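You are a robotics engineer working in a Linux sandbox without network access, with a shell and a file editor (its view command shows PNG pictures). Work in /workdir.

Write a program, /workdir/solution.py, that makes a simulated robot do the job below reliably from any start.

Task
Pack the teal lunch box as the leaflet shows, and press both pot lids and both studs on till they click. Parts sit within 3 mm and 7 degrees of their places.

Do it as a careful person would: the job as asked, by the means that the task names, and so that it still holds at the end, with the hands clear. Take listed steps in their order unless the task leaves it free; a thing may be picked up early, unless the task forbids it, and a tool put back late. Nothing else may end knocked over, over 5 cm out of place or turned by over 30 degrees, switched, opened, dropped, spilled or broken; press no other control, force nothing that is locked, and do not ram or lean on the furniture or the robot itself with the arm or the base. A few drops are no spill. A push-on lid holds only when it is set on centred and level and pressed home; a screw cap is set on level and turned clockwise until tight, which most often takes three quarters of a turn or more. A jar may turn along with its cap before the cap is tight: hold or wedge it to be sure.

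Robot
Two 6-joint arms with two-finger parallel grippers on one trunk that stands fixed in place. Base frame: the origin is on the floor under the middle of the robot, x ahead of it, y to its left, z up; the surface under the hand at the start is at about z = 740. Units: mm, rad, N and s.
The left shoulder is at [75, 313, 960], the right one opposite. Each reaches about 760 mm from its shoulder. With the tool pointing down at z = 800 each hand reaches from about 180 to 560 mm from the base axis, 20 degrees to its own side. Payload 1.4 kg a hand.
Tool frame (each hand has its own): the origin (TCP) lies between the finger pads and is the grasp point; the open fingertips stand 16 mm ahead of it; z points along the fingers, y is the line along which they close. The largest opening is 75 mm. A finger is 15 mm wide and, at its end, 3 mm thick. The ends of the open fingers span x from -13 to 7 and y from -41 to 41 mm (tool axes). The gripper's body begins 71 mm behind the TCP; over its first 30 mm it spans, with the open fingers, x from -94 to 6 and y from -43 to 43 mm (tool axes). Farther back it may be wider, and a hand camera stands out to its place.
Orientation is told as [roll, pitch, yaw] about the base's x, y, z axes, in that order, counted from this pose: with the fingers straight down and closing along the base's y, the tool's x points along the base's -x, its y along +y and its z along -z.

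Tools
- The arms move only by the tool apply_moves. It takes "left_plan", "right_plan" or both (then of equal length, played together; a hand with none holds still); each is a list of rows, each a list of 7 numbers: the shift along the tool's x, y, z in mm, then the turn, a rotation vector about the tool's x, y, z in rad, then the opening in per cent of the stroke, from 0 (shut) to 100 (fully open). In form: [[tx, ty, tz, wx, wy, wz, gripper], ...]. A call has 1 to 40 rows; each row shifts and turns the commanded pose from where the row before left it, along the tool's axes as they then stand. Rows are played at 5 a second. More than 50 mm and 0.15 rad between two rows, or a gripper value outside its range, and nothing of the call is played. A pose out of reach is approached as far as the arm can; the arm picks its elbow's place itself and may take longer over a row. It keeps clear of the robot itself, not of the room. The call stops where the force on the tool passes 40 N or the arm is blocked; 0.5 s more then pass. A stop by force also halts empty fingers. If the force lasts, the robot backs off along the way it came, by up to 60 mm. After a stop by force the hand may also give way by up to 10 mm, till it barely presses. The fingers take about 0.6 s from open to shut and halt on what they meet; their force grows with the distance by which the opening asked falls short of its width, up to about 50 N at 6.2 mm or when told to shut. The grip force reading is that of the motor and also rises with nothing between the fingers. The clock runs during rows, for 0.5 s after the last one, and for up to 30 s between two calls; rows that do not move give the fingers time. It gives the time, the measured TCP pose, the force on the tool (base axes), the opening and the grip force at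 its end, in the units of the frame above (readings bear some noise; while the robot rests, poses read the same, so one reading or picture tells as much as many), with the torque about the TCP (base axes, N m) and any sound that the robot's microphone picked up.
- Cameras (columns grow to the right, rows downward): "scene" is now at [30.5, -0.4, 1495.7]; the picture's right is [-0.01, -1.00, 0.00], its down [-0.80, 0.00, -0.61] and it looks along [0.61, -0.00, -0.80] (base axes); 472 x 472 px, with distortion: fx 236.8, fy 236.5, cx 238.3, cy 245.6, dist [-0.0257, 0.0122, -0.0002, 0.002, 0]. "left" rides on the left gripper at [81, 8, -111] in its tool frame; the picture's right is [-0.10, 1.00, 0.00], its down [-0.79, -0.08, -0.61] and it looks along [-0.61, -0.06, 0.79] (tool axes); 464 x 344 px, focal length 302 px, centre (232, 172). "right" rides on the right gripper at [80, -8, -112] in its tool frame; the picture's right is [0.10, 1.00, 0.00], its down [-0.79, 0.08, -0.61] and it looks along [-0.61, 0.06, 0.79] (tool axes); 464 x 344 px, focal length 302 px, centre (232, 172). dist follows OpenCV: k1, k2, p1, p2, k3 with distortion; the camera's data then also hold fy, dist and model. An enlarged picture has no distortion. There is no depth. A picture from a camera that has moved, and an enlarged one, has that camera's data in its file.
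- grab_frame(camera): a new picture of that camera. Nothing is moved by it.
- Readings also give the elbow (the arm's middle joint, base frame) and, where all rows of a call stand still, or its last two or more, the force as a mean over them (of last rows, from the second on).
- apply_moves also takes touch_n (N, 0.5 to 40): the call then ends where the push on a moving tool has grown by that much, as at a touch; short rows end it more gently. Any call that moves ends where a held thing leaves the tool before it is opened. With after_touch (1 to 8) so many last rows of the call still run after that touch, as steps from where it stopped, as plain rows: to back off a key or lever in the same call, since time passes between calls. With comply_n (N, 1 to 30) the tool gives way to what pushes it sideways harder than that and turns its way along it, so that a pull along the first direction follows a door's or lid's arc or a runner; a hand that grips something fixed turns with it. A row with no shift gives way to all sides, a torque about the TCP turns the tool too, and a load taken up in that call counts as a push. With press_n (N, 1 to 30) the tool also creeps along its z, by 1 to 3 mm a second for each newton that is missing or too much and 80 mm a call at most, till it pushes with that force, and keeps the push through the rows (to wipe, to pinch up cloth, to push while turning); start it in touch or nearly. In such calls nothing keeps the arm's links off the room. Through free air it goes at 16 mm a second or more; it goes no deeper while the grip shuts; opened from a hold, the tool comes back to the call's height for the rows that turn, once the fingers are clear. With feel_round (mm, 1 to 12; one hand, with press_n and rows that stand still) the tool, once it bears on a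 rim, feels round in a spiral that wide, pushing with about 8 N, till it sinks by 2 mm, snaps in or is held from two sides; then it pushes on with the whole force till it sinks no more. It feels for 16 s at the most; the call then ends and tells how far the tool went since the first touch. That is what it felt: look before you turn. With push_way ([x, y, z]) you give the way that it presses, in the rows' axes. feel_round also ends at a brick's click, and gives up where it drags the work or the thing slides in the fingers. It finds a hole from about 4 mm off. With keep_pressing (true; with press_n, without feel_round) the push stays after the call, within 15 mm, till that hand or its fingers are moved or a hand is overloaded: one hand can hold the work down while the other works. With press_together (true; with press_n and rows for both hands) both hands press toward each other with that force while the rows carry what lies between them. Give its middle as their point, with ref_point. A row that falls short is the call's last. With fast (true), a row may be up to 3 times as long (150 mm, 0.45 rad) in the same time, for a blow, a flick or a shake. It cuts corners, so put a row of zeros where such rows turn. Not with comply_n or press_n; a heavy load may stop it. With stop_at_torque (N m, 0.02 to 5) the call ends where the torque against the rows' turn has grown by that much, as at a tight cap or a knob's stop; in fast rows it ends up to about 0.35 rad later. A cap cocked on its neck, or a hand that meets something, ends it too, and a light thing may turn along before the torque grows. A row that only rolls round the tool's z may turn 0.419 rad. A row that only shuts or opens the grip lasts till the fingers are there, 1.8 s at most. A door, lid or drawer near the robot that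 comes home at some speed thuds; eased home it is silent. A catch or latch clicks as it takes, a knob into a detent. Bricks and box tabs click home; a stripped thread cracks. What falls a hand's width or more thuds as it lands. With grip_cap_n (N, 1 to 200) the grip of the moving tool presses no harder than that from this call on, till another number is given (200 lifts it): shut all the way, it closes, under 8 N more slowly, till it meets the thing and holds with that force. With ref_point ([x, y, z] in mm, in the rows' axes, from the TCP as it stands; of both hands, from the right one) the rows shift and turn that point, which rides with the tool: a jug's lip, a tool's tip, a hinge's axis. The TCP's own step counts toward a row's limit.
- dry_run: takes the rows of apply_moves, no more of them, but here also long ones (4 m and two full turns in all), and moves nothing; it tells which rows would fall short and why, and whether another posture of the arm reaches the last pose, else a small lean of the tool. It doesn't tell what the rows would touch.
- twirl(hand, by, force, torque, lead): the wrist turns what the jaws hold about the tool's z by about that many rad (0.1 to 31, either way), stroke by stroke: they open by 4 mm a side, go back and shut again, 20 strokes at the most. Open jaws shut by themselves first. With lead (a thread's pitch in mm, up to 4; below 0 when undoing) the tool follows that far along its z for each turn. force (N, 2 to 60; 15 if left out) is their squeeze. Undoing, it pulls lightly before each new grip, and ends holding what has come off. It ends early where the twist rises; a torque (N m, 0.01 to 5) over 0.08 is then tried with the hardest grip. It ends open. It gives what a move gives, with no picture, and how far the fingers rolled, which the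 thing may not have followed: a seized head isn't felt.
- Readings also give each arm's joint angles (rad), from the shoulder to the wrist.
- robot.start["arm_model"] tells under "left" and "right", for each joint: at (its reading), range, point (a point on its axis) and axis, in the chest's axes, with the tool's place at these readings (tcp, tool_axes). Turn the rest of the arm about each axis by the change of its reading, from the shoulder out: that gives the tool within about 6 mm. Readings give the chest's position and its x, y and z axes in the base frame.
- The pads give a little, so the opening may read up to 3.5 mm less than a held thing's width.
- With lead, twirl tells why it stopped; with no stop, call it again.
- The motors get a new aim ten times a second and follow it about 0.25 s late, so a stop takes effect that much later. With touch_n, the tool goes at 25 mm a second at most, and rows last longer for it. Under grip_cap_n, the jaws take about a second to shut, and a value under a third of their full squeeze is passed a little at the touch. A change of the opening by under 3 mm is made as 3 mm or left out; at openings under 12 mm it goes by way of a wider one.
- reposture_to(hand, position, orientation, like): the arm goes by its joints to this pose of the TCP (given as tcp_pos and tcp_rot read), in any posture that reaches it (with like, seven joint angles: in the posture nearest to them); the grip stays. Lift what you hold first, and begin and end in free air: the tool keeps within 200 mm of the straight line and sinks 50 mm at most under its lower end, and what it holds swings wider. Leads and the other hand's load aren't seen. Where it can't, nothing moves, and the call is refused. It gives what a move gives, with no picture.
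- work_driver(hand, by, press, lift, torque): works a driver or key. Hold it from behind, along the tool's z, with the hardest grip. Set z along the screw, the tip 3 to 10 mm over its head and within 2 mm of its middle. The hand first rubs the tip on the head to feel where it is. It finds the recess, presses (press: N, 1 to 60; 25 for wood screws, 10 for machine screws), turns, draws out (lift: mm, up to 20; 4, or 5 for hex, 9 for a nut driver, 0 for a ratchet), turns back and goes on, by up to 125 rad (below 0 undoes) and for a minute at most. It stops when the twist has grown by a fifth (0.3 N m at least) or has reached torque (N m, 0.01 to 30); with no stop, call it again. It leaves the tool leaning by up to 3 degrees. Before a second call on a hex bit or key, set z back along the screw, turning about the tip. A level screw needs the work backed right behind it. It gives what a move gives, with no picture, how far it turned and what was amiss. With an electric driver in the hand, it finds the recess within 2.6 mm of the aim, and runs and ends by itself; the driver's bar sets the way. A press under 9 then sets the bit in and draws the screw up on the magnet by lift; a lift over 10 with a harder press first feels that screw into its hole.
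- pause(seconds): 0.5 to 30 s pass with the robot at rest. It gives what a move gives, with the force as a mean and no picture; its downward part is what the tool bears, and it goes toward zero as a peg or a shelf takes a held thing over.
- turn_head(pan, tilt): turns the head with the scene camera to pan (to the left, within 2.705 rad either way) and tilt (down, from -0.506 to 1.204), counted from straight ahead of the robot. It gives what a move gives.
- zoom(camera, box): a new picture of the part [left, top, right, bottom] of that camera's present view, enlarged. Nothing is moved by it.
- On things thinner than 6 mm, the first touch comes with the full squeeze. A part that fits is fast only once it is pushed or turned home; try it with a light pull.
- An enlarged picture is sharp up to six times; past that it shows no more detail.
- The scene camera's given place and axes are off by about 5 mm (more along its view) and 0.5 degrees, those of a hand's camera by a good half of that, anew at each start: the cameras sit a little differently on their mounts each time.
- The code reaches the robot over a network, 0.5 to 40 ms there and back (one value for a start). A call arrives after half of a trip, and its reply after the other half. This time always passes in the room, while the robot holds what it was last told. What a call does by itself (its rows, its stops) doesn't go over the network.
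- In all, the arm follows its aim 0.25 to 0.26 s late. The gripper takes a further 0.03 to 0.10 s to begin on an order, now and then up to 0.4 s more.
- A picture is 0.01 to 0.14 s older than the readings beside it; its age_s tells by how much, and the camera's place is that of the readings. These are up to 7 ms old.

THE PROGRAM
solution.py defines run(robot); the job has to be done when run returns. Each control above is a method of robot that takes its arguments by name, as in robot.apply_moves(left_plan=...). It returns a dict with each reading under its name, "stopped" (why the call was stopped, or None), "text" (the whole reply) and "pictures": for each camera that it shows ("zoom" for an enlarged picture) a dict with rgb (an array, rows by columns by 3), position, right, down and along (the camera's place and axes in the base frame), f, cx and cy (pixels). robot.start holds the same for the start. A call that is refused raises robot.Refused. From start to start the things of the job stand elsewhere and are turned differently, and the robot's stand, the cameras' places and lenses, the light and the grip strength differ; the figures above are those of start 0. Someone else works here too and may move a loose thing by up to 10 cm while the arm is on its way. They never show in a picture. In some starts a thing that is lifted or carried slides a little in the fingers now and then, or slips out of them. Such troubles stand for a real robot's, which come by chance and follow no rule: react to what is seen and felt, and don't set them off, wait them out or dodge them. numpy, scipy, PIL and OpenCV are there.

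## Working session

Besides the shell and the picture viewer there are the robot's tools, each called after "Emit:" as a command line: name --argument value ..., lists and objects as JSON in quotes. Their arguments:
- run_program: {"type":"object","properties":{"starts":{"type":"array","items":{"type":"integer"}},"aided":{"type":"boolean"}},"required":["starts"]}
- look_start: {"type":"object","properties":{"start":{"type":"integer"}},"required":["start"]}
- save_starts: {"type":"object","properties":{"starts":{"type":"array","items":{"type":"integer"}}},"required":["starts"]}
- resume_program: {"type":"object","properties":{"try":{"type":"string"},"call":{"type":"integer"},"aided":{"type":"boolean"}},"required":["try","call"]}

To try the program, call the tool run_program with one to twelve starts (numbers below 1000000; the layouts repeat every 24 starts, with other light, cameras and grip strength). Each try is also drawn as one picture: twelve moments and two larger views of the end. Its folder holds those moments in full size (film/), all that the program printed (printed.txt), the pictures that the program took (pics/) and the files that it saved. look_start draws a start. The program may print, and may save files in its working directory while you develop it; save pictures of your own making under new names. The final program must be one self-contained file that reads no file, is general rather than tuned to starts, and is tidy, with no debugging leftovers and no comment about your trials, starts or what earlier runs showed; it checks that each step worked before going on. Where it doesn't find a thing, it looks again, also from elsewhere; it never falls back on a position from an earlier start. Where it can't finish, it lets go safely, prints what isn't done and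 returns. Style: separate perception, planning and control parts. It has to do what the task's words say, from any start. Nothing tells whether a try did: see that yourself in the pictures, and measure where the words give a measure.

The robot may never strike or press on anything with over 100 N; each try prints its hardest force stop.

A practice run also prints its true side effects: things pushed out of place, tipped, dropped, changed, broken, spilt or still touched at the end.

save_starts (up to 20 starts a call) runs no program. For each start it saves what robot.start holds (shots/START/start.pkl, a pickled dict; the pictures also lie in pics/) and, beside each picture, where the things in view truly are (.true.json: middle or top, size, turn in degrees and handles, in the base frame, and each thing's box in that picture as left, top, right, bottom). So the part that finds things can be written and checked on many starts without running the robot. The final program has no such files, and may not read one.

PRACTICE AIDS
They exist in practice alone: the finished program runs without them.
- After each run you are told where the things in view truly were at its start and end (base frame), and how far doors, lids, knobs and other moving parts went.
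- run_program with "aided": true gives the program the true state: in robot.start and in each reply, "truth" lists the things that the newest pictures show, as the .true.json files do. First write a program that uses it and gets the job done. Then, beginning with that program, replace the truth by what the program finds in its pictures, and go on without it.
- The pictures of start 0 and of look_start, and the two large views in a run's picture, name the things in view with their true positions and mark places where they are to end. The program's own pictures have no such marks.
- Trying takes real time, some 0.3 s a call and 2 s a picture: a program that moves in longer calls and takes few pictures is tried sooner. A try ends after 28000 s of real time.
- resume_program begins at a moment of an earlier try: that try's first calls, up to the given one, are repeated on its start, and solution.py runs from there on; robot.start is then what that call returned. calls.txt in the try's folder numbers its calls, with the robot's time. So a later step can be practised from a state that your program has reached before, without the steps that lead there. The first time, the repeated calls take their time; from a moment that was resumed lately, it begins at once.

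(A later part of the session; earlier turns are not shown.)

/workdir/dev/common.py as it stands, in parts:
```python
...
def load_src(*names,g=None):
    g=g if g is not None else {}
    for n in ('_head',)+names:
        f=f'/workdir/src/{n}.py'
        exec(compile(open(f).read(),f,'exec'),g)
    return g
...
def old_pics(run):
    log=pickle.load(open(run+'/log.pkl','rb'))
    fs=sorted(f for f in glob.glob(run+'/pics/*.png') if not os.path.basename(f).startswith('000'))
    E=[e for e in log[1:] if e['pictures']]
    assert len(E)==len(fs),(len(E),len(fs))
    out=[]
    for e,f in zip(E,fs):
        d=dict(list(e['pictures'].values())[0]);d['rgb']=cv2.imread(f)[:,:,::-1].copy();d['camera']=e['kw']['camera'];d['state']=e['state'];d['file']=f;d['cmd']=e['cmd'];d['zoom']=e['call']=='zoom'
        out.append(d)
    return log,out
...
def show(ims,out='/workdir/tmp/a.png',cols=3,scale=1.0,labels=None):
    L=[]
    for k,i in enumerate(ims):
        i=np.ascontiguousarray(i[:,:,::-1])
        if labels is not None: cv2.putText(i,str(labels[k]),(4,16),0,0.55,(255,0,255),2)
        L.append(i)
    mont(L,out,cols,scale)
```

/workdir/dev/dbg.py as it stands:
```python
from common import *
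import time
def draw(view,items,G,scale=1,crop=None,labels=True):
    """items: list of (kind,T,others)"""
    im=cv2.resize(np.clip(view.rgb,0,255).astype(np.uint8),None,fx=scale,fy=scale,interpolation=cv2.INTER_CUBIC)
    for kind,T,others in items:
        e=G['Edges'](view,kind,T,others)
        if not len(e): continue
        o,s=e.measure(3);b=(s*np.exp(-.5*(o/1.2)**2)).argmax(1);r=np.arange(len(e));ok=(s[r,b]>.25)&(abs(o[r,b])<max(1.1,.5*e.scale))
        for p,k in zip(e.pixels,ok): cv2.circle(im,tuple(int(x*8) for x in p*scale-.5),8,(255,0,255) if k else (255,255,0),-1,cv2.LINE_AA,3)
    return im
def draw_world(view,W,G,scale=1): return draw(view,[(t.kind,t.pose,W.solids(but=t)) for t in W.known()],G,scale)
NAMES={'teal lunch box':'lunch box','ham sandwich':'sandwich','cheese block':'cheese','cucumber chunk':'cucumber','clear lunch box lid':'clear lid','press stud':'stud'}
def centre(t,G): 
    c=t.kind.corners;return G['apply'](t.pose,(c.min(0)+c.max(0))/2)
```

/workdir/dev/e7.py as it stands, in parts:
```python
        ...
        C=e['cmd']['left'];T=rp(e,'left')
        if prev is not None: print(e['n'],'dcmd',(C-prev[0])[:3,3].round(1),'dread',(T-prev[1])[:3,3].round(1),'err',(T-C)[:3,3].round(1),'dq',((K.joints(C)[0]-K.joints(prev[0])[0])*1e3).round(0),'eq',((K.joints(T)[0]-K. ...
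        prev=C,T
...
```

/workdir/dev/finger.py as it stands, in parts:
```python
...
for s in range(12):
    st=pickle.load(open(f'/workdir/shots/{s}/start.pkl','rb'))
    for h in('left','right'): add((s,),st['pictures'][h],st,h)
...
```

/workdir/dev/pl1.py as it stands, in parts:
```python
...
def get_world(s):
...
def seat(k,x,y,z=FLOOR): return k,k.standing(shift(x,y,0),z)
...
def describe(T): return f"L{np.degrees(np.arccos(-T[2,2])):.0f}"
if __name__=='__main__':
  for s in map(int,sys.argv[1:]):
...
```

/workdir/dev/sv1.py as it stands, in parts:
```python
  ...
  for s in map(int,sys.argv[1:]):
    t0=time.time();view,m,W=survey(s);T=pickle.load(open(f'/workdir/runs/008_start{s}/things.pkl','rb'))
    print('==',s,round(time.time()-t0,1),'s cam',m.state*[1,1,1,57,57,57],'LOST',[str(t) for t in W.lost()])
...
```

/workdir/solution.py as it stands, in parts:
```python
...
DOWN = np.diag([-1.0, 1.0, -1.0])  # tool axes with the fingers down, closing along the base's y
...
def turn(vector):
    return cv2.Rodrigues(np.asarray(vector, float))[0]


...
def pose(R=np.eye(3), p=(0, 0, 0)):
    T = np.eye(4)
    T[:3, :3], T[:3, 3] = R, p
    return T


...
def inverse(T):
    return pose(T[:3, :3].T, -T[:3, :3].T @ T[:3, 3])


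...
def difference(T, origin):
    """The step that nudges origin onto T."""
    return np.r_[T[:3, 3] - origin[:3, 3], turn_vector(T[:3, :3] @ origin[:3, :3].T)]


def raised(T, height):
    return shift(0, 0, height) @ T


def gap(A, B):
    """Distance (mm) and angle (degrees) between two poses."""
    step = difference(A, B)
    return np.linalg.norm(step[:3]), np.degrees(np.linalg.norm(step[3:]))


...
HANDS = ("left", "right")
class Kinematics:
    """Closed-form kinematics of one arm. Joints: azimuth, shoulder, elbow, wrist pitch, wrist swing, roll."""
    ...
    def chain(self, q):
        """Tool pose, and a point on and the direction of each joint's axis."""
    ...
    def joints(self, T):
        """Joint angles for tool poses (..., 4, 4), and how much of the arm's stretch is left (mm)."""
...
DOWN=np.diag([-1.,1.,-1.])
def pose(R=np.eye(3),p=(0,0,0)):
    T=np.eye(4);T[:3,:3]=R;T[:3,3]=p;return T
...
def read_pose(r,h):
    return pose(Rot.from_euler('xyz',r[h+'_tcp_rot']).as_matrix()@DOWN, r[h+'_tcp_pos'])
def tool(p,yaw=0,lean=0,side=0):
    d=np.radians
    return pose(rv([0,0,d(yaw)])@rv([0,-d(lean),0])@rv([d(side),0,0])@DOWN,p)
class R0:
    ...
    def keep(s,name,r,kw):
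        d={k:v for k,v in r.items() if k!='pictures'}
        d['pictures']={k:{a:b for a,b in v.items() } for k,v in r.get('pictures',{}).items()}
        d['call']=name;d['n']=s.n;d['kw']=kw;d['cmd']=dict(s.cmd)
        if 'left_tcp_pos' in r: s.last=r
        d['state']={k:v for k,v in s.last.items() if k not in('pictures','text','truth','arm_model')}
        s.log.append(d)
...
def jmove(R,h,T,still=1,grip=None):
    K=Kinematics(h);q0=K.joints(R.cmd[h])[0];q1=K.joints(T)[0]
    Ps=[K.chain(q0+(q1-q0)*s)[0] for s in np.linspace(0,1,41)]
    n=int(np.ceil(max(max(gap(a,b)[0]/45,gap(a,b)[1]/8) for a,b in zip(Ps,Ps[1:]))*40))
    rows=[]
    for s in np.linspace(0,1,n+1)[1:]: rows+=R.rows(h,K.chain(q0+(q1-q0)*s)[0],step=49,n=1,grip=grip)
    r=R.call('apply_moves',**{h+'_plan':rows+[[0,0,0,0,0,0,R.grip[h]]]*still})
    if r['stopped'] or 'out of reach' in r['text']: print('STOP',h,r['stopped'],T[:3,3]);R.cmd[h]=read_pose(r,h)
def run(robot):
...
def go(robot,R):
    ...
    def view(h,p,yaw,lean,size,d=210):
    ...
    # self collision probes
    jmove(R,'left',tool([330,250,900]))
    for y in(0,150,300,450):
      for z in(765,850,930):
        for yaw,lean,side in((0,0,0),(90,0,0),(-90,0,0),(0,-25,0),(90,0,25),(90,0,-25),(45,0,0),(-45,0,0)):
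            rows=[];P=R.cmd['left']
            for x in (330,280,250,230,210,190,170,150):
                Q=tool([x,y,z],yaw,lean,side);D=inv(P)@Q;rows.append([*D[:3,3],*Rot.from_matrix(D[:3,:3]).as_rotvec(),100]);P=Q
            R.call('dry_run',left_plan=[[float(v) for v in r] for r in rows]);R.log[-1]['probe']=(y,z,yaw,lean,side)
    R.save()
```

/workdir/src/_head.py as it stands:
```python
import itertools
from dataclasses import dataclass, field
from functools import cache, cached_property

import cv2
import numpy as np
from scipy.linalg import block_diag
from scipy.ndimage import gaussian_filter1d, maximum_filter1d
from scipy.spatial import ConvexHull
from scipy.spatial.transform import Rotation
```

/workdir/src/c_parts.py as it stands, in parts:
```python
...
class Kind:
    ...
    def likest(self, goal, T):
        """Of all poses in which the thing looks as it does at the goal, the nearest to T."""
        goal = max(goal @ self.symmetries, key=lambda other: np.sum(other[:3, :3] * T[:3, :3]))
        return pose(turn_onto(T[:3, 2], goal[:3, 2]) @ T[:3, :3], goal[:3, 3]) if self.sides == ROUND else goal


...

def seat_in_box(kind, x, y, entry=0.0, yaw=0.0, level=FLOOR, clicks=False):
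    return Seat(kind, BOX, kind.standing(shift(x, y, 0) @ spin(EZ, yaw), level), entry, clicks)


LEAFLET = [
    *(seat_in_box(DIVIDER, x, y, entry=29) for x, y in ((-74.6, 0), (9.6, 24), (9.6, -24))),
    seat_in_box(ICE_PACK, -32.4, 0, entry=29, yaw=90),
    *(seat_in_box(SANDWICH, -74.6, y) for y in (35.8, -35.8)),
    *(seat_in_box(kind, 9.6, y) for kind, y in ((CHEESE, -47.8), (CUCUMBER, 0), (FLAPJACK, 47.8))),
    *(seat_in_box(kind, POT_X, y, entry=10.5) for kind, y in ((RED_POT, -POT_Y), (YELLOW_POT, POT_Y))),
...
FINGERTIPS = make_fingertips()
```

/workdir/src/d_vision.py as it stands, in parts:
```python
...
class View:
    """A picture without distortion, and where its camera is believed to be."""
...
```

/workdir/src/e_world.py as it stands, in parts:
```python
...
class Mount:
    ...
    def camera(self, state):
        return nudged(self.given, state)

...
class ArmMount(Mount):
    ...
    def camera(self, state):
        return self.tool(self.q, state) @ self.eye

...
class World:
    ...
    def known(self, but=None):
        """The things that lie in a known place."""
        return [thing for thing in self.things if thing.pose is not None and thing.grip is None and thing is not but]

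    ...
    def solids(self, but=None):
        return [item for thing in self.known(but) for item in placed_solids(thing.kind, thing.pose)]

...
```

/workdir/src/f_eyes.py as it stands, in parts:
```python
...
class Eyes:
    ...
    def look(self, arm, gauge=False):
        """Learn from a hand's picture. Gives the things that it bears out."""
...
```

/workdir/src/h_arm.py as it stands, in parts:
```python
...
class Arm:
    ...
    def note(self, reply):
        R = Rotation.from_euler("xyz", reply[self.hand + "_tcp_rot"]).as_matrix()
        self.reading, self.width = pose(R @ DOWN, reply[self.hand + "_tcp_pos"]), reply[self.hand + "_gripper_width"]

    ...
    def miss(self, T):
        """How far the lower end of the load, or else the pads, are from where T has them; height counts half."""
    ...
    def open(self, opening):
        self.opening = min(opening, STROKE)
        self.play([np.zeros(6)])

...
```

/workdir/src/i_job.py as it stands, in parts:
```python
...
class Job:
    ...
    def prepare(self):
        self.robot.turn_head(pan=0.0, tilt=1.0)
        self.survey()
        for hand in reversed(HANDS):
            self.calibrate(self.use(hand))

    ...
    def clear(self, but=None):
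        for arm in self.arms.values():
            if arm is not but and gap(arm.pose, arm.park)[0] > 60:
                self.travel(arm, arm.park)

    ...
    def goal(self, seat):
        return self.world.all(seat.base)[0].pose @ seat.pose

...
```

```bash
cd /workdir && cat > dev/tail.py <<'E'


# ---- development only ----
import pickle, time, base64, traceback, re, zlib
np.set_printoptions(precision=1, suppress=True, linewidth=200)
TRACE, CALLS, LOOKS, CHECKS = [], [], {}, {}
JOB = None
def say(*a): TRACE.append(' '.join(map(str, a)))
def short(t): return ''.join(w[:3] for w in t.kind.name.split()) + (str(JOB.world.all(t.kind).index(t)) if len(JOB.world.all(t.kind)) > 1 else '')
class Spy:
    def __init__(s, robot, n=0): s.robot, s.n, s.start, s.Refused, s.t = robot, n, robot.start, robot.Refused, 0
    def __getattr__(s, name):
        def call(**kw):
            r = getattr(s.robot, name)(**kw); s.n += 1
            d = {k: v for k, v in r.items() if k != 'pictures'}
            d.update(call=name, kw=kw, n=s.n, pictures={c: {k: v for k, v in p.items() if k != 'rgb'} for c, p in r.get('pictures', {}).items()})
            CALLS.append(d); s.t = r.get('time', s.t)
            if name == 'apply_moves':
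                h = 'left' if 'left_plan' in kw else 'right'; o = {k: v for k, v in kw.items() if not k.endswith('_plan') and k != 'push_way'}
                extra = [l for l in r['text'].split('\n') if l.strip() and not re.match(r'(time|left|right|chest|head pan)', l)]
                if o or extra or r['stopped']: say(f'   #{s.n} {r["time"]}s', o, 'w', r[h + '_gripper_width'], 'g', r[h + '_grasp_force'], 'F', r[h + '_ft_force'], 'STOP ' + r['stopped'] if r['stopped'] else '', ' | '.join(extra)[:420])
            return r
        return call
def snapshot(j):
    T = j.world.things
    return pickle.loads(pickle.dumps(dict(things=[{k: v for k, v in vars(t).items() if k != 'kind'} for t in T],
        mounts={h: {k: v for k, v in vars(a.mount).items() if k != 'kinematics'} for h, a in j.arms.items()},
        arms={h: {**{k: v for k, v in vars(a).items() if k not in ('robot', 'mount', 'load')}, 'load': None if a.load is None else T.index(a.load)} for h, a in j.arms.items()},
        head=vars(j.eyes.head), tints=j.eyes.tints, done={LEAFLET.index(s): T.index(t) for s, t in j.done.items()},
        start={**{k: v for k, v in j.robot.start.items() if k.endswith(('_tcp_pos', '_tcp_rot', '_width'))}, 'pictures': {c: {k: v for k, v in p.items() if k != 'rgb'} for c, p in j.robot.start['pictures'].items()}})))
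def restore(robot, S):
    global JOB
    S = pickle.loads(pickle.dumps(S)); robot.start = S['start']; JOB = j = Job(robot); T = j.world.things
    for t, d in zip(T, S['things']): vars(t).update(d)
    for h, a in j.arms.items():
        vars(a.mount).update(S['mounts'][h]); vars(a).update(S['arms'][h]); a.load = None if a.load is None else T[a.load]
    vars(j.eyes.head).update(S['head']); j.eyes.tints = S['tints']; j.done = {LEAFLET[s]: T[t] for s, t in S['done'].items()}
    return j
def wrap(cls, name):
    def deco(f):
        old = getattr(cls, name); setattr(cls, name, lambda self, *a, **k: f(old, self, *a, **k))
    return deco
def deg(d): return np.r_[d[:3], np.degrees(d[3:])]
@wrap(World, 'follow')
def _(old, w, view, mount, things):
    before = {t: t.pose for t in things}; c = mount.camera(mount.state); fits = old(w, view, mount, things)
    TRACE[-1] += ' cam%.1f/%.1f ' % gap(view.pose, c) + ' '.join(f'{short(t)}:{f.quality * 100:.0f}' + (f'n{f.count}' if f.quality < .5 else '') + ('d%.0f' % gap(t.pose, before[t])[0] if gap(t.pose, before[t])[0] > 1.5 else '') for t, f in fits.items() if f.count >= 10)
    return fits
@wrap(Eyes, 'follow_load')
def _(old, e, view, tool, thing):
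    g = thing.grip; r = old(e, view, tool, thing); TRACE[-1] += f' held[{r} {deg(difference(thing.grip, g))}]'; return r
@wrap(Eyes, 'look')
def _(old, e, arm, *a, **k):
    n = e.robot.n + 1; LOOKS[n] = dict(state=snapshot(JOB), hand=arm.hand, k=k); say(f'  look#{n} {arm.hand[0]}'); t = time.process_time(); i = len(TRACE) - 1
    r = old(e, arm, *a, **k); LOOKS[n]['after'] = snapshot(JOB)
    if time.process_time() - t > 1: TRACE[i] += ' (%.1fs)' % (time.process_time() - t)
    return r
@wrap(Eyes, 'survey')
def _(old, e):
    n = e.robot.n + 1; LOOKS[n] = dict(state=snapshot(JOB), hand='scene'); say(f'  survey#{n}'); t = time.process_time(); r = old(e); LOOKS[n]['after'] = snapshot(JOB)
    say('   lost:', [short(t) for t in e.world.lost()], '%.1fs' % (time.process_time() - t)); return r
@wrap(World, 'search')
def _(old, w, view, things, *a):
    lost = [t for t in things if t.pose is None]; old(w, view, things, *a)
    if 0 < len(lost) < 4: say('   search', [(short(t), None if t.pose is None else t.pose[:3, 3].round()) for t in lost])
@wrap(Job, 'carry')
def _(old, j, seat):
    CHECKS[j.robot.n] = snapshot(j); say(f'== {LEAFLET.index(seat)} {seat} @{j.robot.n} t={j.robot.t}'); save(); return old(j, seat)
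@wrap(Job, 'take')
def _(old, j, arm, thing, leg):
    say(f'  take {short(thing)} {arm.hand} at {thing.pose[:3, 3].round()} w{leg.width:.0f} lean{np.degrees(np.arccos(-(thing.pose @ leg.grasp)[2, 2])):.0f} skew{leg.skew} cost{leg.cost:.1f}', '' if leg.stopover is None else f'via {leg.stopover[:3, 3].round()}')
    return old(j, arm, thing, leg)
@wrap(Job, 'sits')
def _(old, j, thing, seat):
    r = old(j, thing, seat)
    if thing.pose is not None: G = thing.kind.likest(j.goal(seat), thing.pose); B = inverse(j.world.box.pose); say('  sits', r, deg(difference(B @ thing.pose, B @ G)))
    return r
@wrap(Job, 'recover')
def _(old, j, *a): say('  TROUBLE', traceback.format_exc().strip().split('\n')[-1]); return old(j, *a)
@wrap(Arm, 'settle')
def _(old, a, T, tol, **k):
    n = a.robot.n; r = old(a, T, tol, **k)
    if a.robot.n - n > 2 or a.miss(T) > tol: say(f'   settle x{a.robot.n - n} miss {a.miss(T):.1f}/{tol}')
    return r
@wrap(Arm, 'press')
def _(old, a, *p, **k):
    T = a.pose; r = old(a, *p, **k); TRACE[-1] += f' moved {deg(difference(a.pose, T))}'; return r
def save():
    open('trace.txt', 'w').write('\n'.join(TRACE) + '\n'); pickle.dump(dict(calls=CALLS, looks=LOOKS, checks=CHECKS), open('log.pkl', 'wb'))
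def run(robot):
    global JOB
    spy = Spy(robot, RESUME[0] if RESUME else 0)
    try:
        if RESUME: job = restore(spy, pickle.loads(zlib.decompress(base64.b64decode(RESUME[1]))))
        else: JOB = job = Job(spy); job.prepare()
        del LEAFLET[UPTO:]
        job.do()
    except Exception as e:
        say('END', traceback.format_exc()[-900:]); print('Not done:', repr(e))
    finally:
        say('time', spy.t, 'cpu', round(time.process_time())); save()
E
cat > build.py <<'E'
"""build.py [final] [upto=N] [resume=RUN:CALL]"""
import sys,glob,pickle,base64,zlib
A=dict((a.split('=')+[1])[:2] for a in sys.argv[1:])
s=''.join(open(f).read().strip('\n')+'\n\n\n' for f in ['src/_head.py']+sorted(glob.glob('src/[a-z]_*.py'))).strip('\n')+'\n'
if 'final' not in A:
    R=None
    if 'resume' in A:
        run,n=A['resume'].split(':');S=pickle.load(open(f'runs/{run}/log.pkl','rb'))['checks'][int(n)]
        R=(int(n),base64.b64encode(zlib.compress(pickle.dumps(S))).decode())
    s+=open('dev/tail.py').read()+f'UPTO={A.get("upto",99)}\nRESUME={R!r}\n'
open('solution.py','w').write(s);compile(s,'solution.py','exec');print(len(s.split('\n')),'lines')
E
cat > dev/rp.py <<'E'
"""replay tools: rp.py RUN n n ... [redo] -> overlay of looks in tmp/a.png"""
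from dbg import *
load_src(*[os.path.basename(f)[:-3] for f in sorted(glob.glob('/workdir/src/[a-z]_*.py'))],g=globals())
exec(open('/workdir/dev/tail.py').read())
class Run:
    def __init__(s,name):
        s.dir='/workdir/runs/'+name;s.log=pickle.load(open(s.dir+'/log.pkl','rb'));s.calls={c['n']:c for c in s.log['calls']};s.looks=s.log['looks']
        s.files=sorted(f for f in glob.glob(s.dir+'/pics/*.png') if not os.path.basename(f).startswith('000'))
        ns=[n for n,c in s.calls.items() if c['pictures']];s.file=dict(zip(ns,s.files[-len(ns):]))
    def reply(s,n):
        c=dict(s.calls[n]);c['pictures']={k:{**p,'rgb':cv2.imread(s.file[n])[:,:,::-1].copy()} for k,p in c['pictures'].items()};return c
    def job(s,n,which='state'):
        class Fake:
            Refused=RuntimeError;start=None;t=0
            def __getattr__(f,name):
                def call(**kw): f.n+=1;return s.reply(f.n)
                return call
        f=Fake();f.n=n-1
        return restore(f,s.looks[n][which] if n in s.looks and which!='check' else s.log['checks'][n])
    def redo(s,n):
        j=s.job(n);h=s.looks[n]['hand']
        if h=='scene': v=j.eyes.survey()
        else: j.eyes.look(j.arms[h],**s.looks[n]['k']);v=j.eyes.last
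        return j,v
    def overlay(s,n,scale=1):
        j,v=s.redo(n);h=s.looks[n]['hand'];W=j.world;items=[(t.kind,t.pose,W.solids(but=t)) for t in W.known()]
        im=draw(v,items,globals(),scale)
        if h!='scene':
            a=j.arms[h];tool=v.pose@inverse(a.mount.eye)
            if a.load is not None or s.looks[n]['k']:
                v2=View(im.astype(np.float32) if scale==1 else cv2.resize(im,None,fx=1/scale,fy=1/scale,interpolation=cv2.INTER_AREA).astype(np.float32),v.focal,v.centre,v.pose);v2.rgb=v.rgb
                if a.load is not None: v2.in_the_way=v.in_the_way[:-len(a.load.kind.solids)];it=(a.load.kind,tool@a.load.grip,W.solids())
                else: it=(FINGERTIPS,tool,[])
                i2=draw(v2,[it],globals(),scale);base=draw(v2,[],globals(),scale);m=(i2!=base).any(2);im[m]=i2[m]
        return im
if __name__=='__main__':
    R=Run(sys.argv[1]);ns=[int(a) for a in sys.argv[2:] if a.isdigit()];o=dict(a.split('=') for a in sys.argv[2:] if '=' in a)
    show([R.reply(n)['pictures'].popitem()[1]['rgb'] if 'raw' in sys.argv else R.overlay(n,int(o.get('s',1))) for n in ns],cols=int(o.get('c',3)),labels=ns)
    if 'v' in sys.argv: print('\n'.join(TRACE))
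E
sed -i 's/def _(old, j, seat):\n    CHECKS/XX/' dev/tail.py
python3 - <<'E'
s=open('/workdir/src/c_parts.py').read()
print(s[s.index('def seat_in_box'):s.index('def seat_in_box')+50])
E
export OMP_NUM_THREADS=1 OPENBLAS_NUM_THREADS=1; python3 build.py upto=4 && python3 -c "
import solution"
cat > dev/dry.py <<'E'
"""crude offline robot: exact kinematics, pictures ignored (looks just confirm the belief) - catches crashes and planner problems"""
from rp import *
import pl1
class Fake:
    Refused=RuntimeError
    def __init__(f,s):
        f.start=pickle.load(open(f'/workdir/shots/{s}/start.pkl','rb'));f.T={h:pose(Rotation.from_euler('xyz',f.start[h+'_tcp_rot']).as_matrix()@DOWN,f.start[h+'_tcp_pos']) for h in HANDS};f.w={h:75 for h in HANDS};f.t=0;f.want=0
    def turn_head(f,**k): return {}
    def apply_moves(f,**k):
        h='left' if 'left_plan' in k else 'right';K=Kinematics(h);txt=''
        for r in k[h+'_plan']:
            assert np.linalg.norm(r[:3])<50 and np.linalg.norm(r[3:6])<.15,r
            f.T[h]=f.T[h]@pose(turn(r[3:6]),r[:3]);f.w[h]=max(r[6]*.75,f.want-1 if r[6]==0 else 0);f.t+=.2
            q=K.joints(f.T[h])
            if gap(K.chain(q)[0],f.T[h])[0]>.1 or (q<K.LOW).any() or (q>K.HIGH).any(): txt='out of reach'
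        if 'press_n' in k: f.T[h]=raised(f.T[h],-f.sink);f.sink=0;f.t+=2
        f.t+=.5
        return {'time':round(f.t),'stopped':None,'text':txt,h+'_tcp_pos':f.T[h][:3,3],h+'_tcp_rot':Rotation.from_matrix(f.T[h][:3,:3]@DOWN.T).as_euler('xyz'),h+'_gripper_width':f.w[h],h+'_grasp_force':0,h+'_ft_force':0}
for s in map(int,sys.argv[1:]):
    f=Fake(s);JOB=j=Job(Spy(f));TRACE.clear()
    def survey():
        if not j.world.known():
            for t,u in zip(j.world.things,pl1.get_world(s).things): t.pose=u.pose
    j.eyes.survey=survey;j.eyes.look=lambda arm,**k:set(j.world.things)
    take,put=j.take,j.put_in
    def t2(arm,thing,leg): f.want=leg.width;return take(arm,thing,leg)
    def p2(arm,seat,w): f.sink=seat.entry+4;return put(arm,seat,w)
    j.take,j.put_in=t2,p2;save=lambda:None;t0=time.process_time()
    try: j.prepare();j.do()
    except Trouble as e: print(s,'TROUBLE',e)
    print(s,'time',round(f.t),'calls',j.robot.n,'cpu',round(time.process_time()-t0),[l[:30] for l in TRACE if 'reach' in l or 'TROUBLE' in l][:6])
E
cd dev; python3 dry.py 0 1 2 3 4 2>&1 | uniq | tail -30
```

```text
def seat_in_box(kind, x, y, entry=0.0, yaw=0.0, le
1857 lines
Traceback (most recent call last):
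  File "/workdir/dev/dry.py", line 29, in <module>
    try: j.prepare();j.do()
                     ~~~~^^
  File "/workdir/src/i_job.py", line 26, in do
    self.fill(seat)
    ~~~~~~~~~^^^^^^
  File "/workdir/src/i_job.py", line 66, in fill
    if self.carry(seat):
       ~~~~~~~~~~^^^^^^
  File "<string>", line 41, in <lambda>
  File "<string>", line 68, in _
  File "/workdir/src/i_job.py", line 84, in carry
    if not self.take(arm, thing, leg):
           ~~~~~~~~~^^^^^^^^^^^^^^^^^
  File "/workdir/dev/dry.py", line 26, in t2
    def t2(arm,thing,leg): f.want=leg.width;return take(arm,thing,leg)
                                                   ~~~~^^^^^^^^^^^^^^^
  File "<string>", line 41, in <lambda>
  File "<string>", line 71, in _
  File "<string>", line 9, in short
AttributeError: 'NoneType' object has no attribute 'world'
```

```bash
cd /workdir/dev; export OMP_NUM_THREADS=1 OPENBLAS_NUM_THREADS=1; sed -i 's/^import pl1/import pl1,rp\nrp.save=lambda:None/; s/JOB=j=Job(Spy(f))/rp.JOB=j=Job(Spy(f))/; s/t.pose=u.pose/t.pose=u.pose/' dry.py; python3 dry.py 0 1 2 3 4 2>&1 | uniq | tail -30
```

```text
0 time 331 calls 223 cpu 4 []
1 time 329 calls 224 cpu 3 []
red pot lid: no way to take it
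2 TROUBLE the red pot lid could not be put in its place
2 time 258 calls 183 cpu 4 ['   #2 3s {} w 75.0 g 0 F 0  ou', '  TROUBLE rp.Trouble: no way t', '  TROUBLE rp.Trouble: no way t', '  TROUBLE rp.Trouble: no way t', '  TROUBLE rp.Trouble: no way t', '  TROUBLE rp.Trouble: no way t']
3 time 323 calls 222 cpu 3 []
cheese: it cannot be set down as it is held
cheese: no way to take it
4 TROUBLE the cheese could not be put in its place
4 time 153 calls 113 cpu 3 ['  TROUBLE rp.Trouble: it canno', '  TROUBLE rp.Trouble: no way t', '  TROUBLE rp.Trouble: no way t', '  TROUBLE rp.Trouble: no way t', '  TROUBLE rp.Trouble: no way t', '  TROUBLE rp.Trouble: no way t']
```

Emit:
run_program --starts '[0,3]' --aided true

```text
start 0: the program ran to its end; ended at 268 s after 237 calls; force stops 0; side effects: none; picture: runs/011_start0/film.png
truly, at the start (base frame, mm): teal lunch box middle [513.0, 111.0, 765.0], turned -93.0 degrees; ice pack middle [618.0, 487.0, 775.0], turned -90.0 degrees; divider middle [546.0, 315.0, 775.0], turned -90.0 degrees; divider middle [581.0, 315.0, 775.0], turned -90.0 degrees; divider middle [616.0, 315.0, 775.0], turned -90.0 degrees; ham sandwich middle [531.0, 603.0, 769.0], turned 77.0 degrees; ham sandwich middle [368.0, 158.0, 763.0], turned -69.0 degrees; cheese block middle [685.0, 529.0, 762.0], turned 81.0 degrees; flapjack middle [458.0, 307.0, 771.0], turned -90.0 degrees; cucumber chunk middle [341.0, 349.0, 762.0], turned 36.0 degrees; red pot middle [542.0, 475.0, 771.0], turned -90.0 degrees; yellow pot middle [542.0, 393.0, 771.0], turned -90.0 degrees; clear lunch box lid middle [566.0, -203.0, 778.0], turned -90.0 degrees; red pot lid middle [452.0, -88.0, 756.0], turned -90.0 degrees; yellow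 pot lid middle [323.0, 53.0, 746.0], turned -1.0 degrees; press stud middle [373.0, -265.0, 750.0], turned -69.0 degrees
truly, at the end (base frame, mm): teal lunch box middle [511.0, 113.0, 765.0], turned -93.0 degrees; ice pack middle [647.0, 489.0, 760.0], turned -91.0 degrees; divider middle [515.0, 187.0, 769.0], turned 87.0 degrees; divider middle [535.0, 102.0, 769.0], turned -94.0 degrees; divider middle [486.0, 105.0, 769.0], turned -93.0 degrees; ham sandwich middle [531.0, 604.0, 769.0], turned 77.0 degrees; ham sandwich middle [368.0, 158.0, 763.0], turned -69.0 degrees; cheese block middle [688.0, 529.0, 762.0], turned 86.0 degrees; flapjack middle [457.0, 307.0, 771.0], turned -90.0 degrees; cucumber chunk middle [341.0, 349.0, 762.0], turned 36.0 degrees; red pot middle [542.0, 474.0, 771.0], turned -90.0 degrees; yellow pot middle [541.0, 392.0, 771.0], turned -90.0 degrees; clear lunch box lid middle [566.0, -203.0, 778.0], turned -90.0 degrees; red pot lid middle [452.0, -88.0, 756.0], turned -90.0 degrees; yellow pot lid middle [323.0, 53.0, 746.0], turned -1.0 degrees; press stud middle [373.0, -265.0, 750.0], turned -69.0 degrees
ice pack: the fingers did not close on it
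Not done: Trouble('the ice pack could not be put in its place')

start 3: the program ran to its end; ended at 185 s after 132 calls; force stops 0; side effects: none; picture: runs/011_start3/film.png
truly, at the start (base frame, mm): teal lunch box middle [455.0, -44.0, 765.0], turned -91.0 degrees; ice pack middle [568.0, 337.0, 775.0], turned -90.0 degrees; divider middle [496.0, 165.0, 775.0], turned -90.0 degrees; divider middle [531.0, 165.0, 775.0], turned -90.0 degrees; divider middle [566.0, 165.0, 775.0], turned -90.0 degrees; ham sandwich middle [635.0, 247.0, 763.0], turned -102.0 degrees; ham sandwich middle [336.0, 176.0, 768.0], turned 75.0 degrees; cheese block middle [328.0, 258.0, 762.0], turned -109.0 degrees; flapjack middle [408.0, 157.0, 771.0], turned -90.0 degrees; cucumber chunk middle [631.0, 421.0, 762.0], turned -75.0 degrees; red pot middle [464.0, 459.0, 765.0], turned 125.0 degrees; yellow pot middle [492.0, 243.0, 771.0], turned -90.0 degrees; clear lunch box lid middle [519.0, -355.0, 778.0], turned -89.0 degrees; red pot lid middle [403.0, -242.0, 756.0], turned -89.0 degrees; yellow pot lid middle [369.0, -346.0, 756.0], turned -69.0 degrees; press stud middle [307.0, -183.0, 750.0], turned -132.0 degrees
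truly, at the end (base frame, mm): teal lunch box middle [456.0, -46.0, 765.0], turned -91.0 degrees; ice pack middle [568.0, 337.0, 775.0], turned -90.0 degrees; divider middle [442.0, 22.0, 763.0], turned 63.0 degrees; divider middle [460.0, 27.0, 761.0], turned -94.0 degrees; divider middle [457.0, 33.0, 788.0], turned -90.0 degrees; ham sandwich middle [635.0, 247.0, 763.0], turned -102.0 degrees; ham sandwich middle [336.0, 176.0, 768.0], turned 75.0 degrees; cheese block middle [328.0, 258.0, 762.0], turned -109.0 degrees; flapjack middle [408.0, 157.0, 771.0], turned -90.0 degrees; cucumber chunk middle [631.0, 421.0, 762.0], turned -75.0 degrees; red pot middle [464.0, 459.0, 765.0], turned 125.0 degrees; yellow pot middle [492.0, 243.0, 771.0], turned -90.0 degrees; clear lunch box lid middle [519.0, -355.0, 778.0], turned -89.0 degrees; red pot lid middle [403.0, -242.0, 756.0], turned -89.0 degrees; yellow pot lid middle [369.0, -346.0, 756.0], turned -69.0 degrees; press stud middle [307.0, -183.0, 750.0], turned -132.0 degrees
divider: no way to take it
divider: no way to take it
divider: no way to take it
divider: no way to take it
divider: no way to take it
divider: no way to take it
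Not done: Trouble('the divider could not be put in its place')
```

```bash
cd /workdir; cut -c1-420 runs/011_start0/trace.txt | head -70
```

```text
  survey#3
   search [('lunbox', array([509., 110., 742.])), ('fooboa', array([527., 425., 738.])), ('lidboa', array([ 528., -205.,  740.]))] cam1.0/0.1 lunbox:86d3 fooboa:70 lidboa:95d2
   lost: [] 8.5s
  look#13 r cam11.7/2.1 lunbox:69 san0:69 (1.1s)
  look#15 r cam3.7/0.9 lunbox:72 san0:76 lidboa:70
  look#17 r cam1.9/0.9 lunbox:76 san0:64
  look#20 l cam11.4/4.2 lunbox:75 lidboa:69 (1.1s)
  look#22 l cam0.8/0.3 lunbox:96 san0:77
  look#24 l cam1.3/0.4 lunbox:93 san0:75
== 0 divider @24 t=42.6
  take div2 left at [543. 314. 775.] w3 lean1 skew0 cost0.7 
  look#26 l cam2.6/0.4 lunbox:91d2 fooboa:85 div2:86 div1:82d2 div0:86 fla:83
   #30 54.4s {'grip_cap_n': 25.0} w 2.5 g 26.3 F [4.6, -0.7, 1.5]  
  look#33 l held[True [-0.9 -0.3 -0.4  0.3 -0.4  0.1]] cam1.1/0.0 lunbox:71 fooboa:84 div1:91 div0:90 fla:84
  look#35 l held[True [-0.1  0.2  0.  -0.4 -0.2 -0.5]] cam0.6/0.3 lunbox:83 fooboa:57d2 san0:91d3 fla:90
   settle x3 miss 0.7/0.8
  look#40 l held[True [-0.  -0.  -0.   0.   0.1  0.1]] cam0.6/0.1 lunbox:86 san0:76 fooboa:55d2 fla:83
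   settle x6 miss 2.5/0.8
  look#47 l held[True [ 0.1 -0.   0.  -0.  -0.5  0.1]] cam0.3/0.1 lunbox:87 san0:86 fooboa:55 fla:83
  look#50 l held[True [-0.   0.1 -0.1  0.   0.4 -0.2]] cam0.2/0.0 lunbox:85 san0:84 fooboa:59 fla:84
   #51 73.3s {'press_n': 6} w 2.5 g 26.9 F [-0.6, 0.0, 1.6]   moved [ 0.8 -0.4 -5.  -0.1 -0.2 -0. ]
   #52 92.0s {'press_n': 8, 'feel_round': 4} w 2.5 g 26.3 F [2.2, -1.7, 12.8]  the left tool went since the first touch: [0.4, 0.6, 0.9] moved [ -0.3   3.7 -28.6  -3.   -0.5   0.3]
  look#56 l cam0.1/0.0 lunbox:83 div2:91d3 fooboa:34n33 san0:85 fla:80
  sits True [ 0.4 -0.3 -2.   1.9 -2.8 -0.1]
== 1 divider @56 t=95.4
  take div1 left at [579. 314. 775.] w61 lean27 skew0 cost1.3 
  look#58 l cam2.2/0.5 lunbox:75 fooboa:50n30 yelpot:91 div1:65 div0:73 icepac:83
   settle x3 miss 0.9/1.2
   #64 104.9s {'grip_cap_n': 25.0} w 59.8 g 22.0 F [2.4, 0.3, 2.7]  
  look#67 l held[True [-1.5 -0.4  1.   1.4 -0.1  0.4]] cam0.2/0.1 lunbox:79 yelpot:92 icepac:84
  look#69 l held[True [ 0.2  0.  -0.  -1.1 -0.3 -0.4]] cam1.8/0.3 lunbox:78 div2:88 lidboa:62 fooboa:42n13
   settle x6 miss 0.8/0.8
  look#77 l held[True [ 0.1  0.  -0.3  0.   0.   0. ]] cam0.6/0.1 lunbox:75 div2:88 lidboa:59
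  look#80 l held[True [ 0.  0. -0.  0. -0. -0.]] cam0.4/0.1 lunbox:76 div2:88 lidboa:56
  look#83 l held[True [-0.   0.   0.1  0.1 -0.   0. ]] cam0.1/0.0 lunbox:74 div2:84 lidboa:54
   #84 118.6s {'press_n': 6} w 59.8 g 22.5 F [-0.1, -0.1, 1.1]   moved [-1.9  0.9 -7.9  0.1  0.3  0. ]
   #85 122.0s {'press_n': 8, 'feel_round': 4} w 59.8 g 21.6 F [-0.9, -0.1, 1.8] STOP stopped in row 3 (left hand): it sank and bears again, or is held from two sides; the commanded pose is now the measured one the left tool went since the first touch: [0.9, -0.5, -26.0] | stopped in row 3 (left hand): it sank and bears again, or is held from two sides; the commanded pose is now the measured one moved [  2.8  -0.4 -26
  look#89 l cam0.4/0.0 lunbox:75 div2:88d2 div1:81 lidboa:60
  sits True [-0.1  0.4 -1.2  0.2  0.3 -0. ]
== 2 divider @89 t=124.8
  take div0 left at [614. 315. 775.] w61 lean34 skew0 cost1.5 
  look#91 l cam1.3/0.2 div0:82 icepac:79
   #96 132.2s {'grip_cap_n': 25.0} w 59.8 g 21.6 F [-0.8, -0.2, 0.6]  
  look#99 l held[True [ 0.1 -0.5  0.1  1.  -0.6 -0.2]] cam0.3/0.2 icepac:76d2
  look#101 l held[True [-0.   0.1  0.   0.3 -0.1  0.1]] cam0.9/0.1 lunbox:75 div2:80 fooboa:40n19 lidboa:59 clelid:74
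  look#105 l held[True [ 0.  -0.  -0.  -0.3 -0.1 -0.1]] cam0.2/0.1 lunbox:74 div2:77 fooboa:47n15 lidboa:64
   #106 140.1s {'press_n': 6} w 59.8 g 21.5 F [-0.6, -0.5, 1.5]   moved [-0.7  0.3 -7.9 -0.  -0.  -0. ]
   #107 158.8s {'press_n': 8, 'feel_round': 4} w 59.8 g 22.5 F [-3.4, -0.5, 7.8]  the left tool went since the first touch: [0.3, 1.0, -0.5] moved [  1.9   2.1 -28.1  -3.8  -5.   -1.6]
  look#111 l cam0.9/0.1 lunbox:76 div0:70d2 div2:70d2 div1:89d2 fooboa:37n14 lidboa:41n14
  sits False [ 0.4  2.3 -1.   4.7 -1.  -2.5]
== 2 divider @111 t=161.6
  take div0 left at [488. 103. 768.] w3 lean9 skew0 cost0.0 
  look#113 l cam1.7/0.4 lunbox:91 div0:89d3 div1:74d2 san0:85 lidboa:49n20 yelpotlid:95
   #118 171.4s {'grip_cap_n': 25.0} w 2.2 g 50.0 F [-1.2, 0.3, 0.0]  
  look#121 l held[True [-0.2 -0.  -0.1  0.  -0.4 -0.5]] cam0.3/0.1 lunbox:91 div1:71 san0:80 lidboa:58 yelpotlid:96
  look#123 l held[True [-0. -0. -0. -0. -0.  0.]] cam0.3/0.0 lunbox:91 div1:76 san0:83 lidboa:47n20 yelpotlid:96
   settle x6 miss 0.6/0.8
  look#132 l held[True [-0.1  0.   0.   0.   0.1 -0.1]] cam0.1/0.0 lunbox:91 div1:75 san0:69 lidboa:46n17 yelpotlid:95
   #133 182.2s {'press_n': 6} w 2.5 g 26.3 F [-1.6, 1.5, 1.4]   moved [-1.  -0.  -4.9 -0.  -0.  -0. ]
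   #134 188.2s {'press_n': 8, 'feel_round': 4} w 2.5 g 26.3 F [-4.9, 2.4, 1.4] STOP stopped in row 3 (left hand): it sank and bears again, or is held from two sides; the commanded pose is now the measured one the left tool went since the first touch: [1.0, -0.8, -25.3] | stopped in row 3 (left hand): it sank and bears again, or is held from two sides; the commanded pose is now the measured one moved [  1.3  -1.2 -25.
  look#138 l cam0.1/0.0 lunbox:91 div0:91d2 div1:59 san0:84 lidboa:45n18 yelpotlid:96
  sits True [-0.6  0.  -0.   0.   1.1 -0.2]
== 3 ice pack @138 t=191.5
  take icepac left at [616. 488. 775.] w15 lean37 skew18 cost6.2 
  look#140 l cam2.3/0.4 yelpot:85 icepac:64 redpot:75 che:80 san1:68d2
   settle x5 miss 0.6/1.2
   #148 205.5s {'grip_cap_n': 40.0} w 18.3 g 36.0 F [-3.9, -1.6, 2.6]  
  TROUBLE <run_path>.Trouble: the fingers did not close on it
== 3 ice pack @151 t=208.6
  take icepac left at [615. 487. 775.] w15 lean30 skew18 cost6.1 
```

```bash
cd /workdir; cut -c1-260 runs/011_start0/trace.txt | sed -n '71,100p'; echo; cut -c1-330 runs/011_start3/trace.txt | sed 's/| stopped in row.*measured one//' | head -60
```

```text
  look#153 l cam0.2/0.0 icepac:6n48 redpot:75 che:48n66 san1:75
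   search [('icepac', None)]
== 3 ice pack @153 t=210.3
  survey#155 cam1.0/0.0 lunbox:83d2 fooboa:87d6 lidboa:97d3 clelid:87 redpot:74d2 yelpot:83d2 redpotlid:93 yelpotlid:96 fla:85 cuc:91 san0:82d2 san1:70 che:52d3 stu0:89 stu1:87
   search [('icepac', array([618., 485., 775.]))]
   lost: [] 0.7s
  take icepac left at [618. 485. 775.] w15 lean38 skew18 cost6.3 
  look#165 l cam0.4/0.2 icepac:18n32 redpot:64 che:53 san1:63
   search [('icepac', None)]
== 3 ice pack @165 t=218.7
  survey#167 cam0.1/0.0 lunbox:84 fooboa:86 lidboa:97 clelid:87 redpot:74 yelpot:76 redpotlid:93 yelpotlid:96 fla:86 cuc:91 san0:81 san1:69 che:52 stu0:89 stu1:88
   search [('icepac', array([618., 485., 775.]))]
   lost: [] 0.7s
  take icepac left at [618. 485. 775.] w15 lean38 skew18 cost6.3 
  look#177 l cam0.3/0.0 yelpot:88 icepac:17n33 redpot:73 che:67 san1:70
   search [('icepac', None)]
== 3 ice pack @177 t=227.0
  survey#179 cam0.1/0.0 lunbox:83 fooboa:86 lidboa:97 clelid:87 redpot:73 yelpot:77 redpotlid:93 yelpotlid:96 fla:85 cuc:92 san0:81 san1:71 che:53 stu0:89 stu1:88
   search [('icepac', array([618., 485., 775.]))]
   lost: [] 0.7s
  take icepac left at [618. 485. 775.] w15 lean38 skew18 cost6.3 
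  look#189 l cam0.1/0.0 yelpot:86 icepac:14n33 redpot:70 che:60 san1:65
   search [('icepac', None)]
== 3 ice pack @189 t=234.9
  survey#191 cam0.0/0.0 lunbox:84 fooboa:86 lidboa:97 clelid:87 redpot:74 yelpot:76 redpotlid:93 yelpotlid:96 fla:85 cuc:92 san0:82 san1:69 che:53 stu0:89 stu1:88
   search [('icepac', array([618., 485., 775.]))]
   lost: [] 0.6s
  take icepac left at [618. 485. 775.] w15 lean38 skew18 cost6.3 
  look#201 l cam0.1/0.0 yelpot:86 icepac:13n32 redpot:73 che:64 san1:70
   search [('icepac', None)]

  survey#4
   search [('lunbox', array([448., -40., 739.])), ('fooboa', array([474., 281., 740.])), ('lidboa', array([ 474., -351.,  734.]))] cam1.1/0.3 lunbox:90d5 fooboa:60d4 lidboa:86d3
   lost: ['yelpotlid'] 10.5s
  look#16 r cam6.0/1.1 lunbox:75 fooboa:77d5 fla:82 (1.1s)
  look#18 r cam2.4/0.2 lunbox:71 lidboa:79d4
  look#20 r cam1.7/0.3 lunbox:89
  look#23 l cam12.0/3.0 lunbox:80
  look#25 l cam2.6/0.2 lunbox:83
  look#27 l cam1.9/0.2 lunbox:88
== 0 divider @27 t=47.0
  take div0 left at [491. 165. 775.] w3 lean7 skew0 cost0.0 
  look#29 l cam1.9/0.3 fooboa:56d4 div0:88 div2:91 div1:90 fla:87d2 yelpot:58 san0:79d2 san1:62
   #33 53.8s {'grip_cap_n': 25.0} w 2.0 g 54.1 F [0.5, 0.4, 0.4]  
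  look#36 l held[True [-1.3 -0.3 -0.8 -0.2  2.9  1. ]] cam0.4/0.1 fooboa:59 div2:91 div1:91 fla:83 yelpot:74d2 san0:76 san1:67 che:86
  look#38 l held[True [ 0.2  0.1  0.2  0.1 -1.4 -0.8]] cam1.9/0.2 lunbox:85d2
   settle x4 miss 0.5/0.8
  look#44 l held[True [-0.2  0.  -0.   0.  -0.  -0. ]] cam0.6/0.1 lunbox:83
   #45 67.6s {'press_n': 6} w 2.4 g 28.6 F [1.1, -0.6, 1.0]   moved [-0.   0.1 -4.6 -0.2 -0.2  0. ]
   #46 84.9s {'press_n': 8, 'feel_round': 4} w 2.4 g 28.7 F [-3.6, 2.9, 9.4]  the left tool went since the first touch: [0.4, 0.3, -0.9] moved [ 2.4  2.5 -4.9 -1.2 -0.4  0.1]
  look#50 l cam0.6/0.1 lunbox:80 div0:40n48
   search [('div0', None)]
== 0 divider @50 t=89.1
  take div2 left at [525. 164. 775.] w3 lean25 skew0 cost0.4 
  look#52 l cam1.3/0.2 lunbox:73d2 div2:83 div1:88 fla:78
   #55 96.3s {'grip_cap_n': 25.0} w 2.0 g 54.1 F [0.8, 0.4, 1.4]  
  look#58 l held[True [-0.4 -0.1 -0.2 -0.1  0.6 -0.1]] cam0.5/0.2 lunbox:66d2 div1:91 fla:73
  look#60 l held[True [ 1.2 -0.3  0.7  0.  -1.5 -3. ]] cam0.3/0.1 lunbox:84
  look#64 l held[True [-1.1  0.4 -0.7 -0.   1.6  3. ]] cam0.6/0.1 lunbox:83d2
  look#66 l held[True [ 1.2 -0.   0.1 -0.1  1.3  0.5]] cam0.5/0.1 lunbox:79d2
   settle x6 miss 2.4/0.8
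  look#73 l held[True [-1.3  0.  -0.1  0.1 -1.4 -0.3]] cam0.3/0.1 lunbox:77
   #74 110.5s {'press_n': 6} w 2.4 g 28.3 F [3.2, -0.6, 9.1]   moved [ 0.2 -1.  -2.5 -0.2 -0.2 -0. ]
   #75 127.3s {'press_n': 8, 'feel_round': 4} w 2.4 g 28.6 F [1.6, -0.4, 6.9]  the left tool went since the first touch: [1.2, -6.1, -4.3] moved [-0.1 -5.8 -4.7 -2.4 -3.   1.3]
  look#79 l cam0.4/0.1 lunbox:76d2 div2:0n52
   search [('div2', None)]
== 0 divider @79 t=130.4
  take div1 left at [561. 165. 774.] w61 lean20 skew0 cost1.2 
  look#81 l cam1.8/0.2 div1:88 icepac:81 san1:67
   #85 138.2s {'grip_cap_n': 25.0} w 59.6 g 24.8 F [1.2, -0.3, 1.5]  
  look#88 l held[True [ 0.4  0.1 -0.9 -0.1  0.   0. ]] cam0.1/0.1 icepac:81 san1:64
  look#90 l held[True [-0.8 -0.5  1.9  0.4  1.4  0.4]] cam1.2/0.5 lunbox:73 fooboa:51 lidboa:80d3
   settle x5 miss 0.2/0.8
  look#97 l held[True [ 1.   0.4 -1.9 -0.5 -1.  -0.2]] cam0.6/0.1 lunbox:79 fooboa:49n72
  look#100 l held[True [-0.1  0.   0.1  0.1 -0.   0. ]] cam0.4/0.0 lunbox:76d2 fooboa:45n69
  look#102 l held[True [-0.9 -0.5  1.5  0.1  0.7  0. ]] cam0.3/0.0 lunbox:78 fooboa:50
   #103 150.3s {'press_n': 6} w 59.6 g 26.6 F [2.0, -2.0, 6.5]   moved [-0.1  0.3 -1.1 -0.1  0.  -0. ]
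   #104 167.0s {'press_n': 8, 'feel_round': 4} w 59.6 g 26.2 F [1.6, 0.3, 9.4]  the left tool went since the first touch: [0.1, 0.4, -0.8] moved [-1.7 -1.5 -1.6 -1.  -1.3  1. ]
  look#108 l cam0.2/0.1 lunbox:74d2 fooboa:54 div1:11n60 lidboa:79
   search [('div1', None)]
== 0 divider @108 t=169.8
  survey#110 cam1.3/0.0 lunbox:86d2 fooboa:76 lidboa:82 clelid:90 icepac:92 redpot:83d5 yelpot:74d2 redpotlid:94 fla:85 cuc:84 san0:63 san1:75 che:94 stu0:93 stu1:90
   lost: ['div1', 'div2'] 1.4s
  TROUBLE <run_path>.Trouble: no way to take it
== 0 divider @122 t=177.3
  TROUBLE <run_path>.Trouble: no way to take it
== 0 divider @124 t=178.9
  TROUBLE <run_path>.Trouble: no way to take it
== 0 divider @126 t=180.5
  TROUBLE <run_path>.Trouble: no way to take it
== 0 divider @128 t=182.1
```

```bash
cd /workdir/dev; export OMP_NUM_THREADS=1 OPENBLAS_NUM_THREADS=1; python3 rp.py 011_start3 44 50 102 108 s=2 c=2; python3 -c "
import cv2
i=cv2.imread('/workdir/tmp/a.png');h=688
cv2.imwrite('/workdir/tmp/a.png',cv2.vconcat([i[:520],i[h:h+520]]))"
```

```text
(no output)
```

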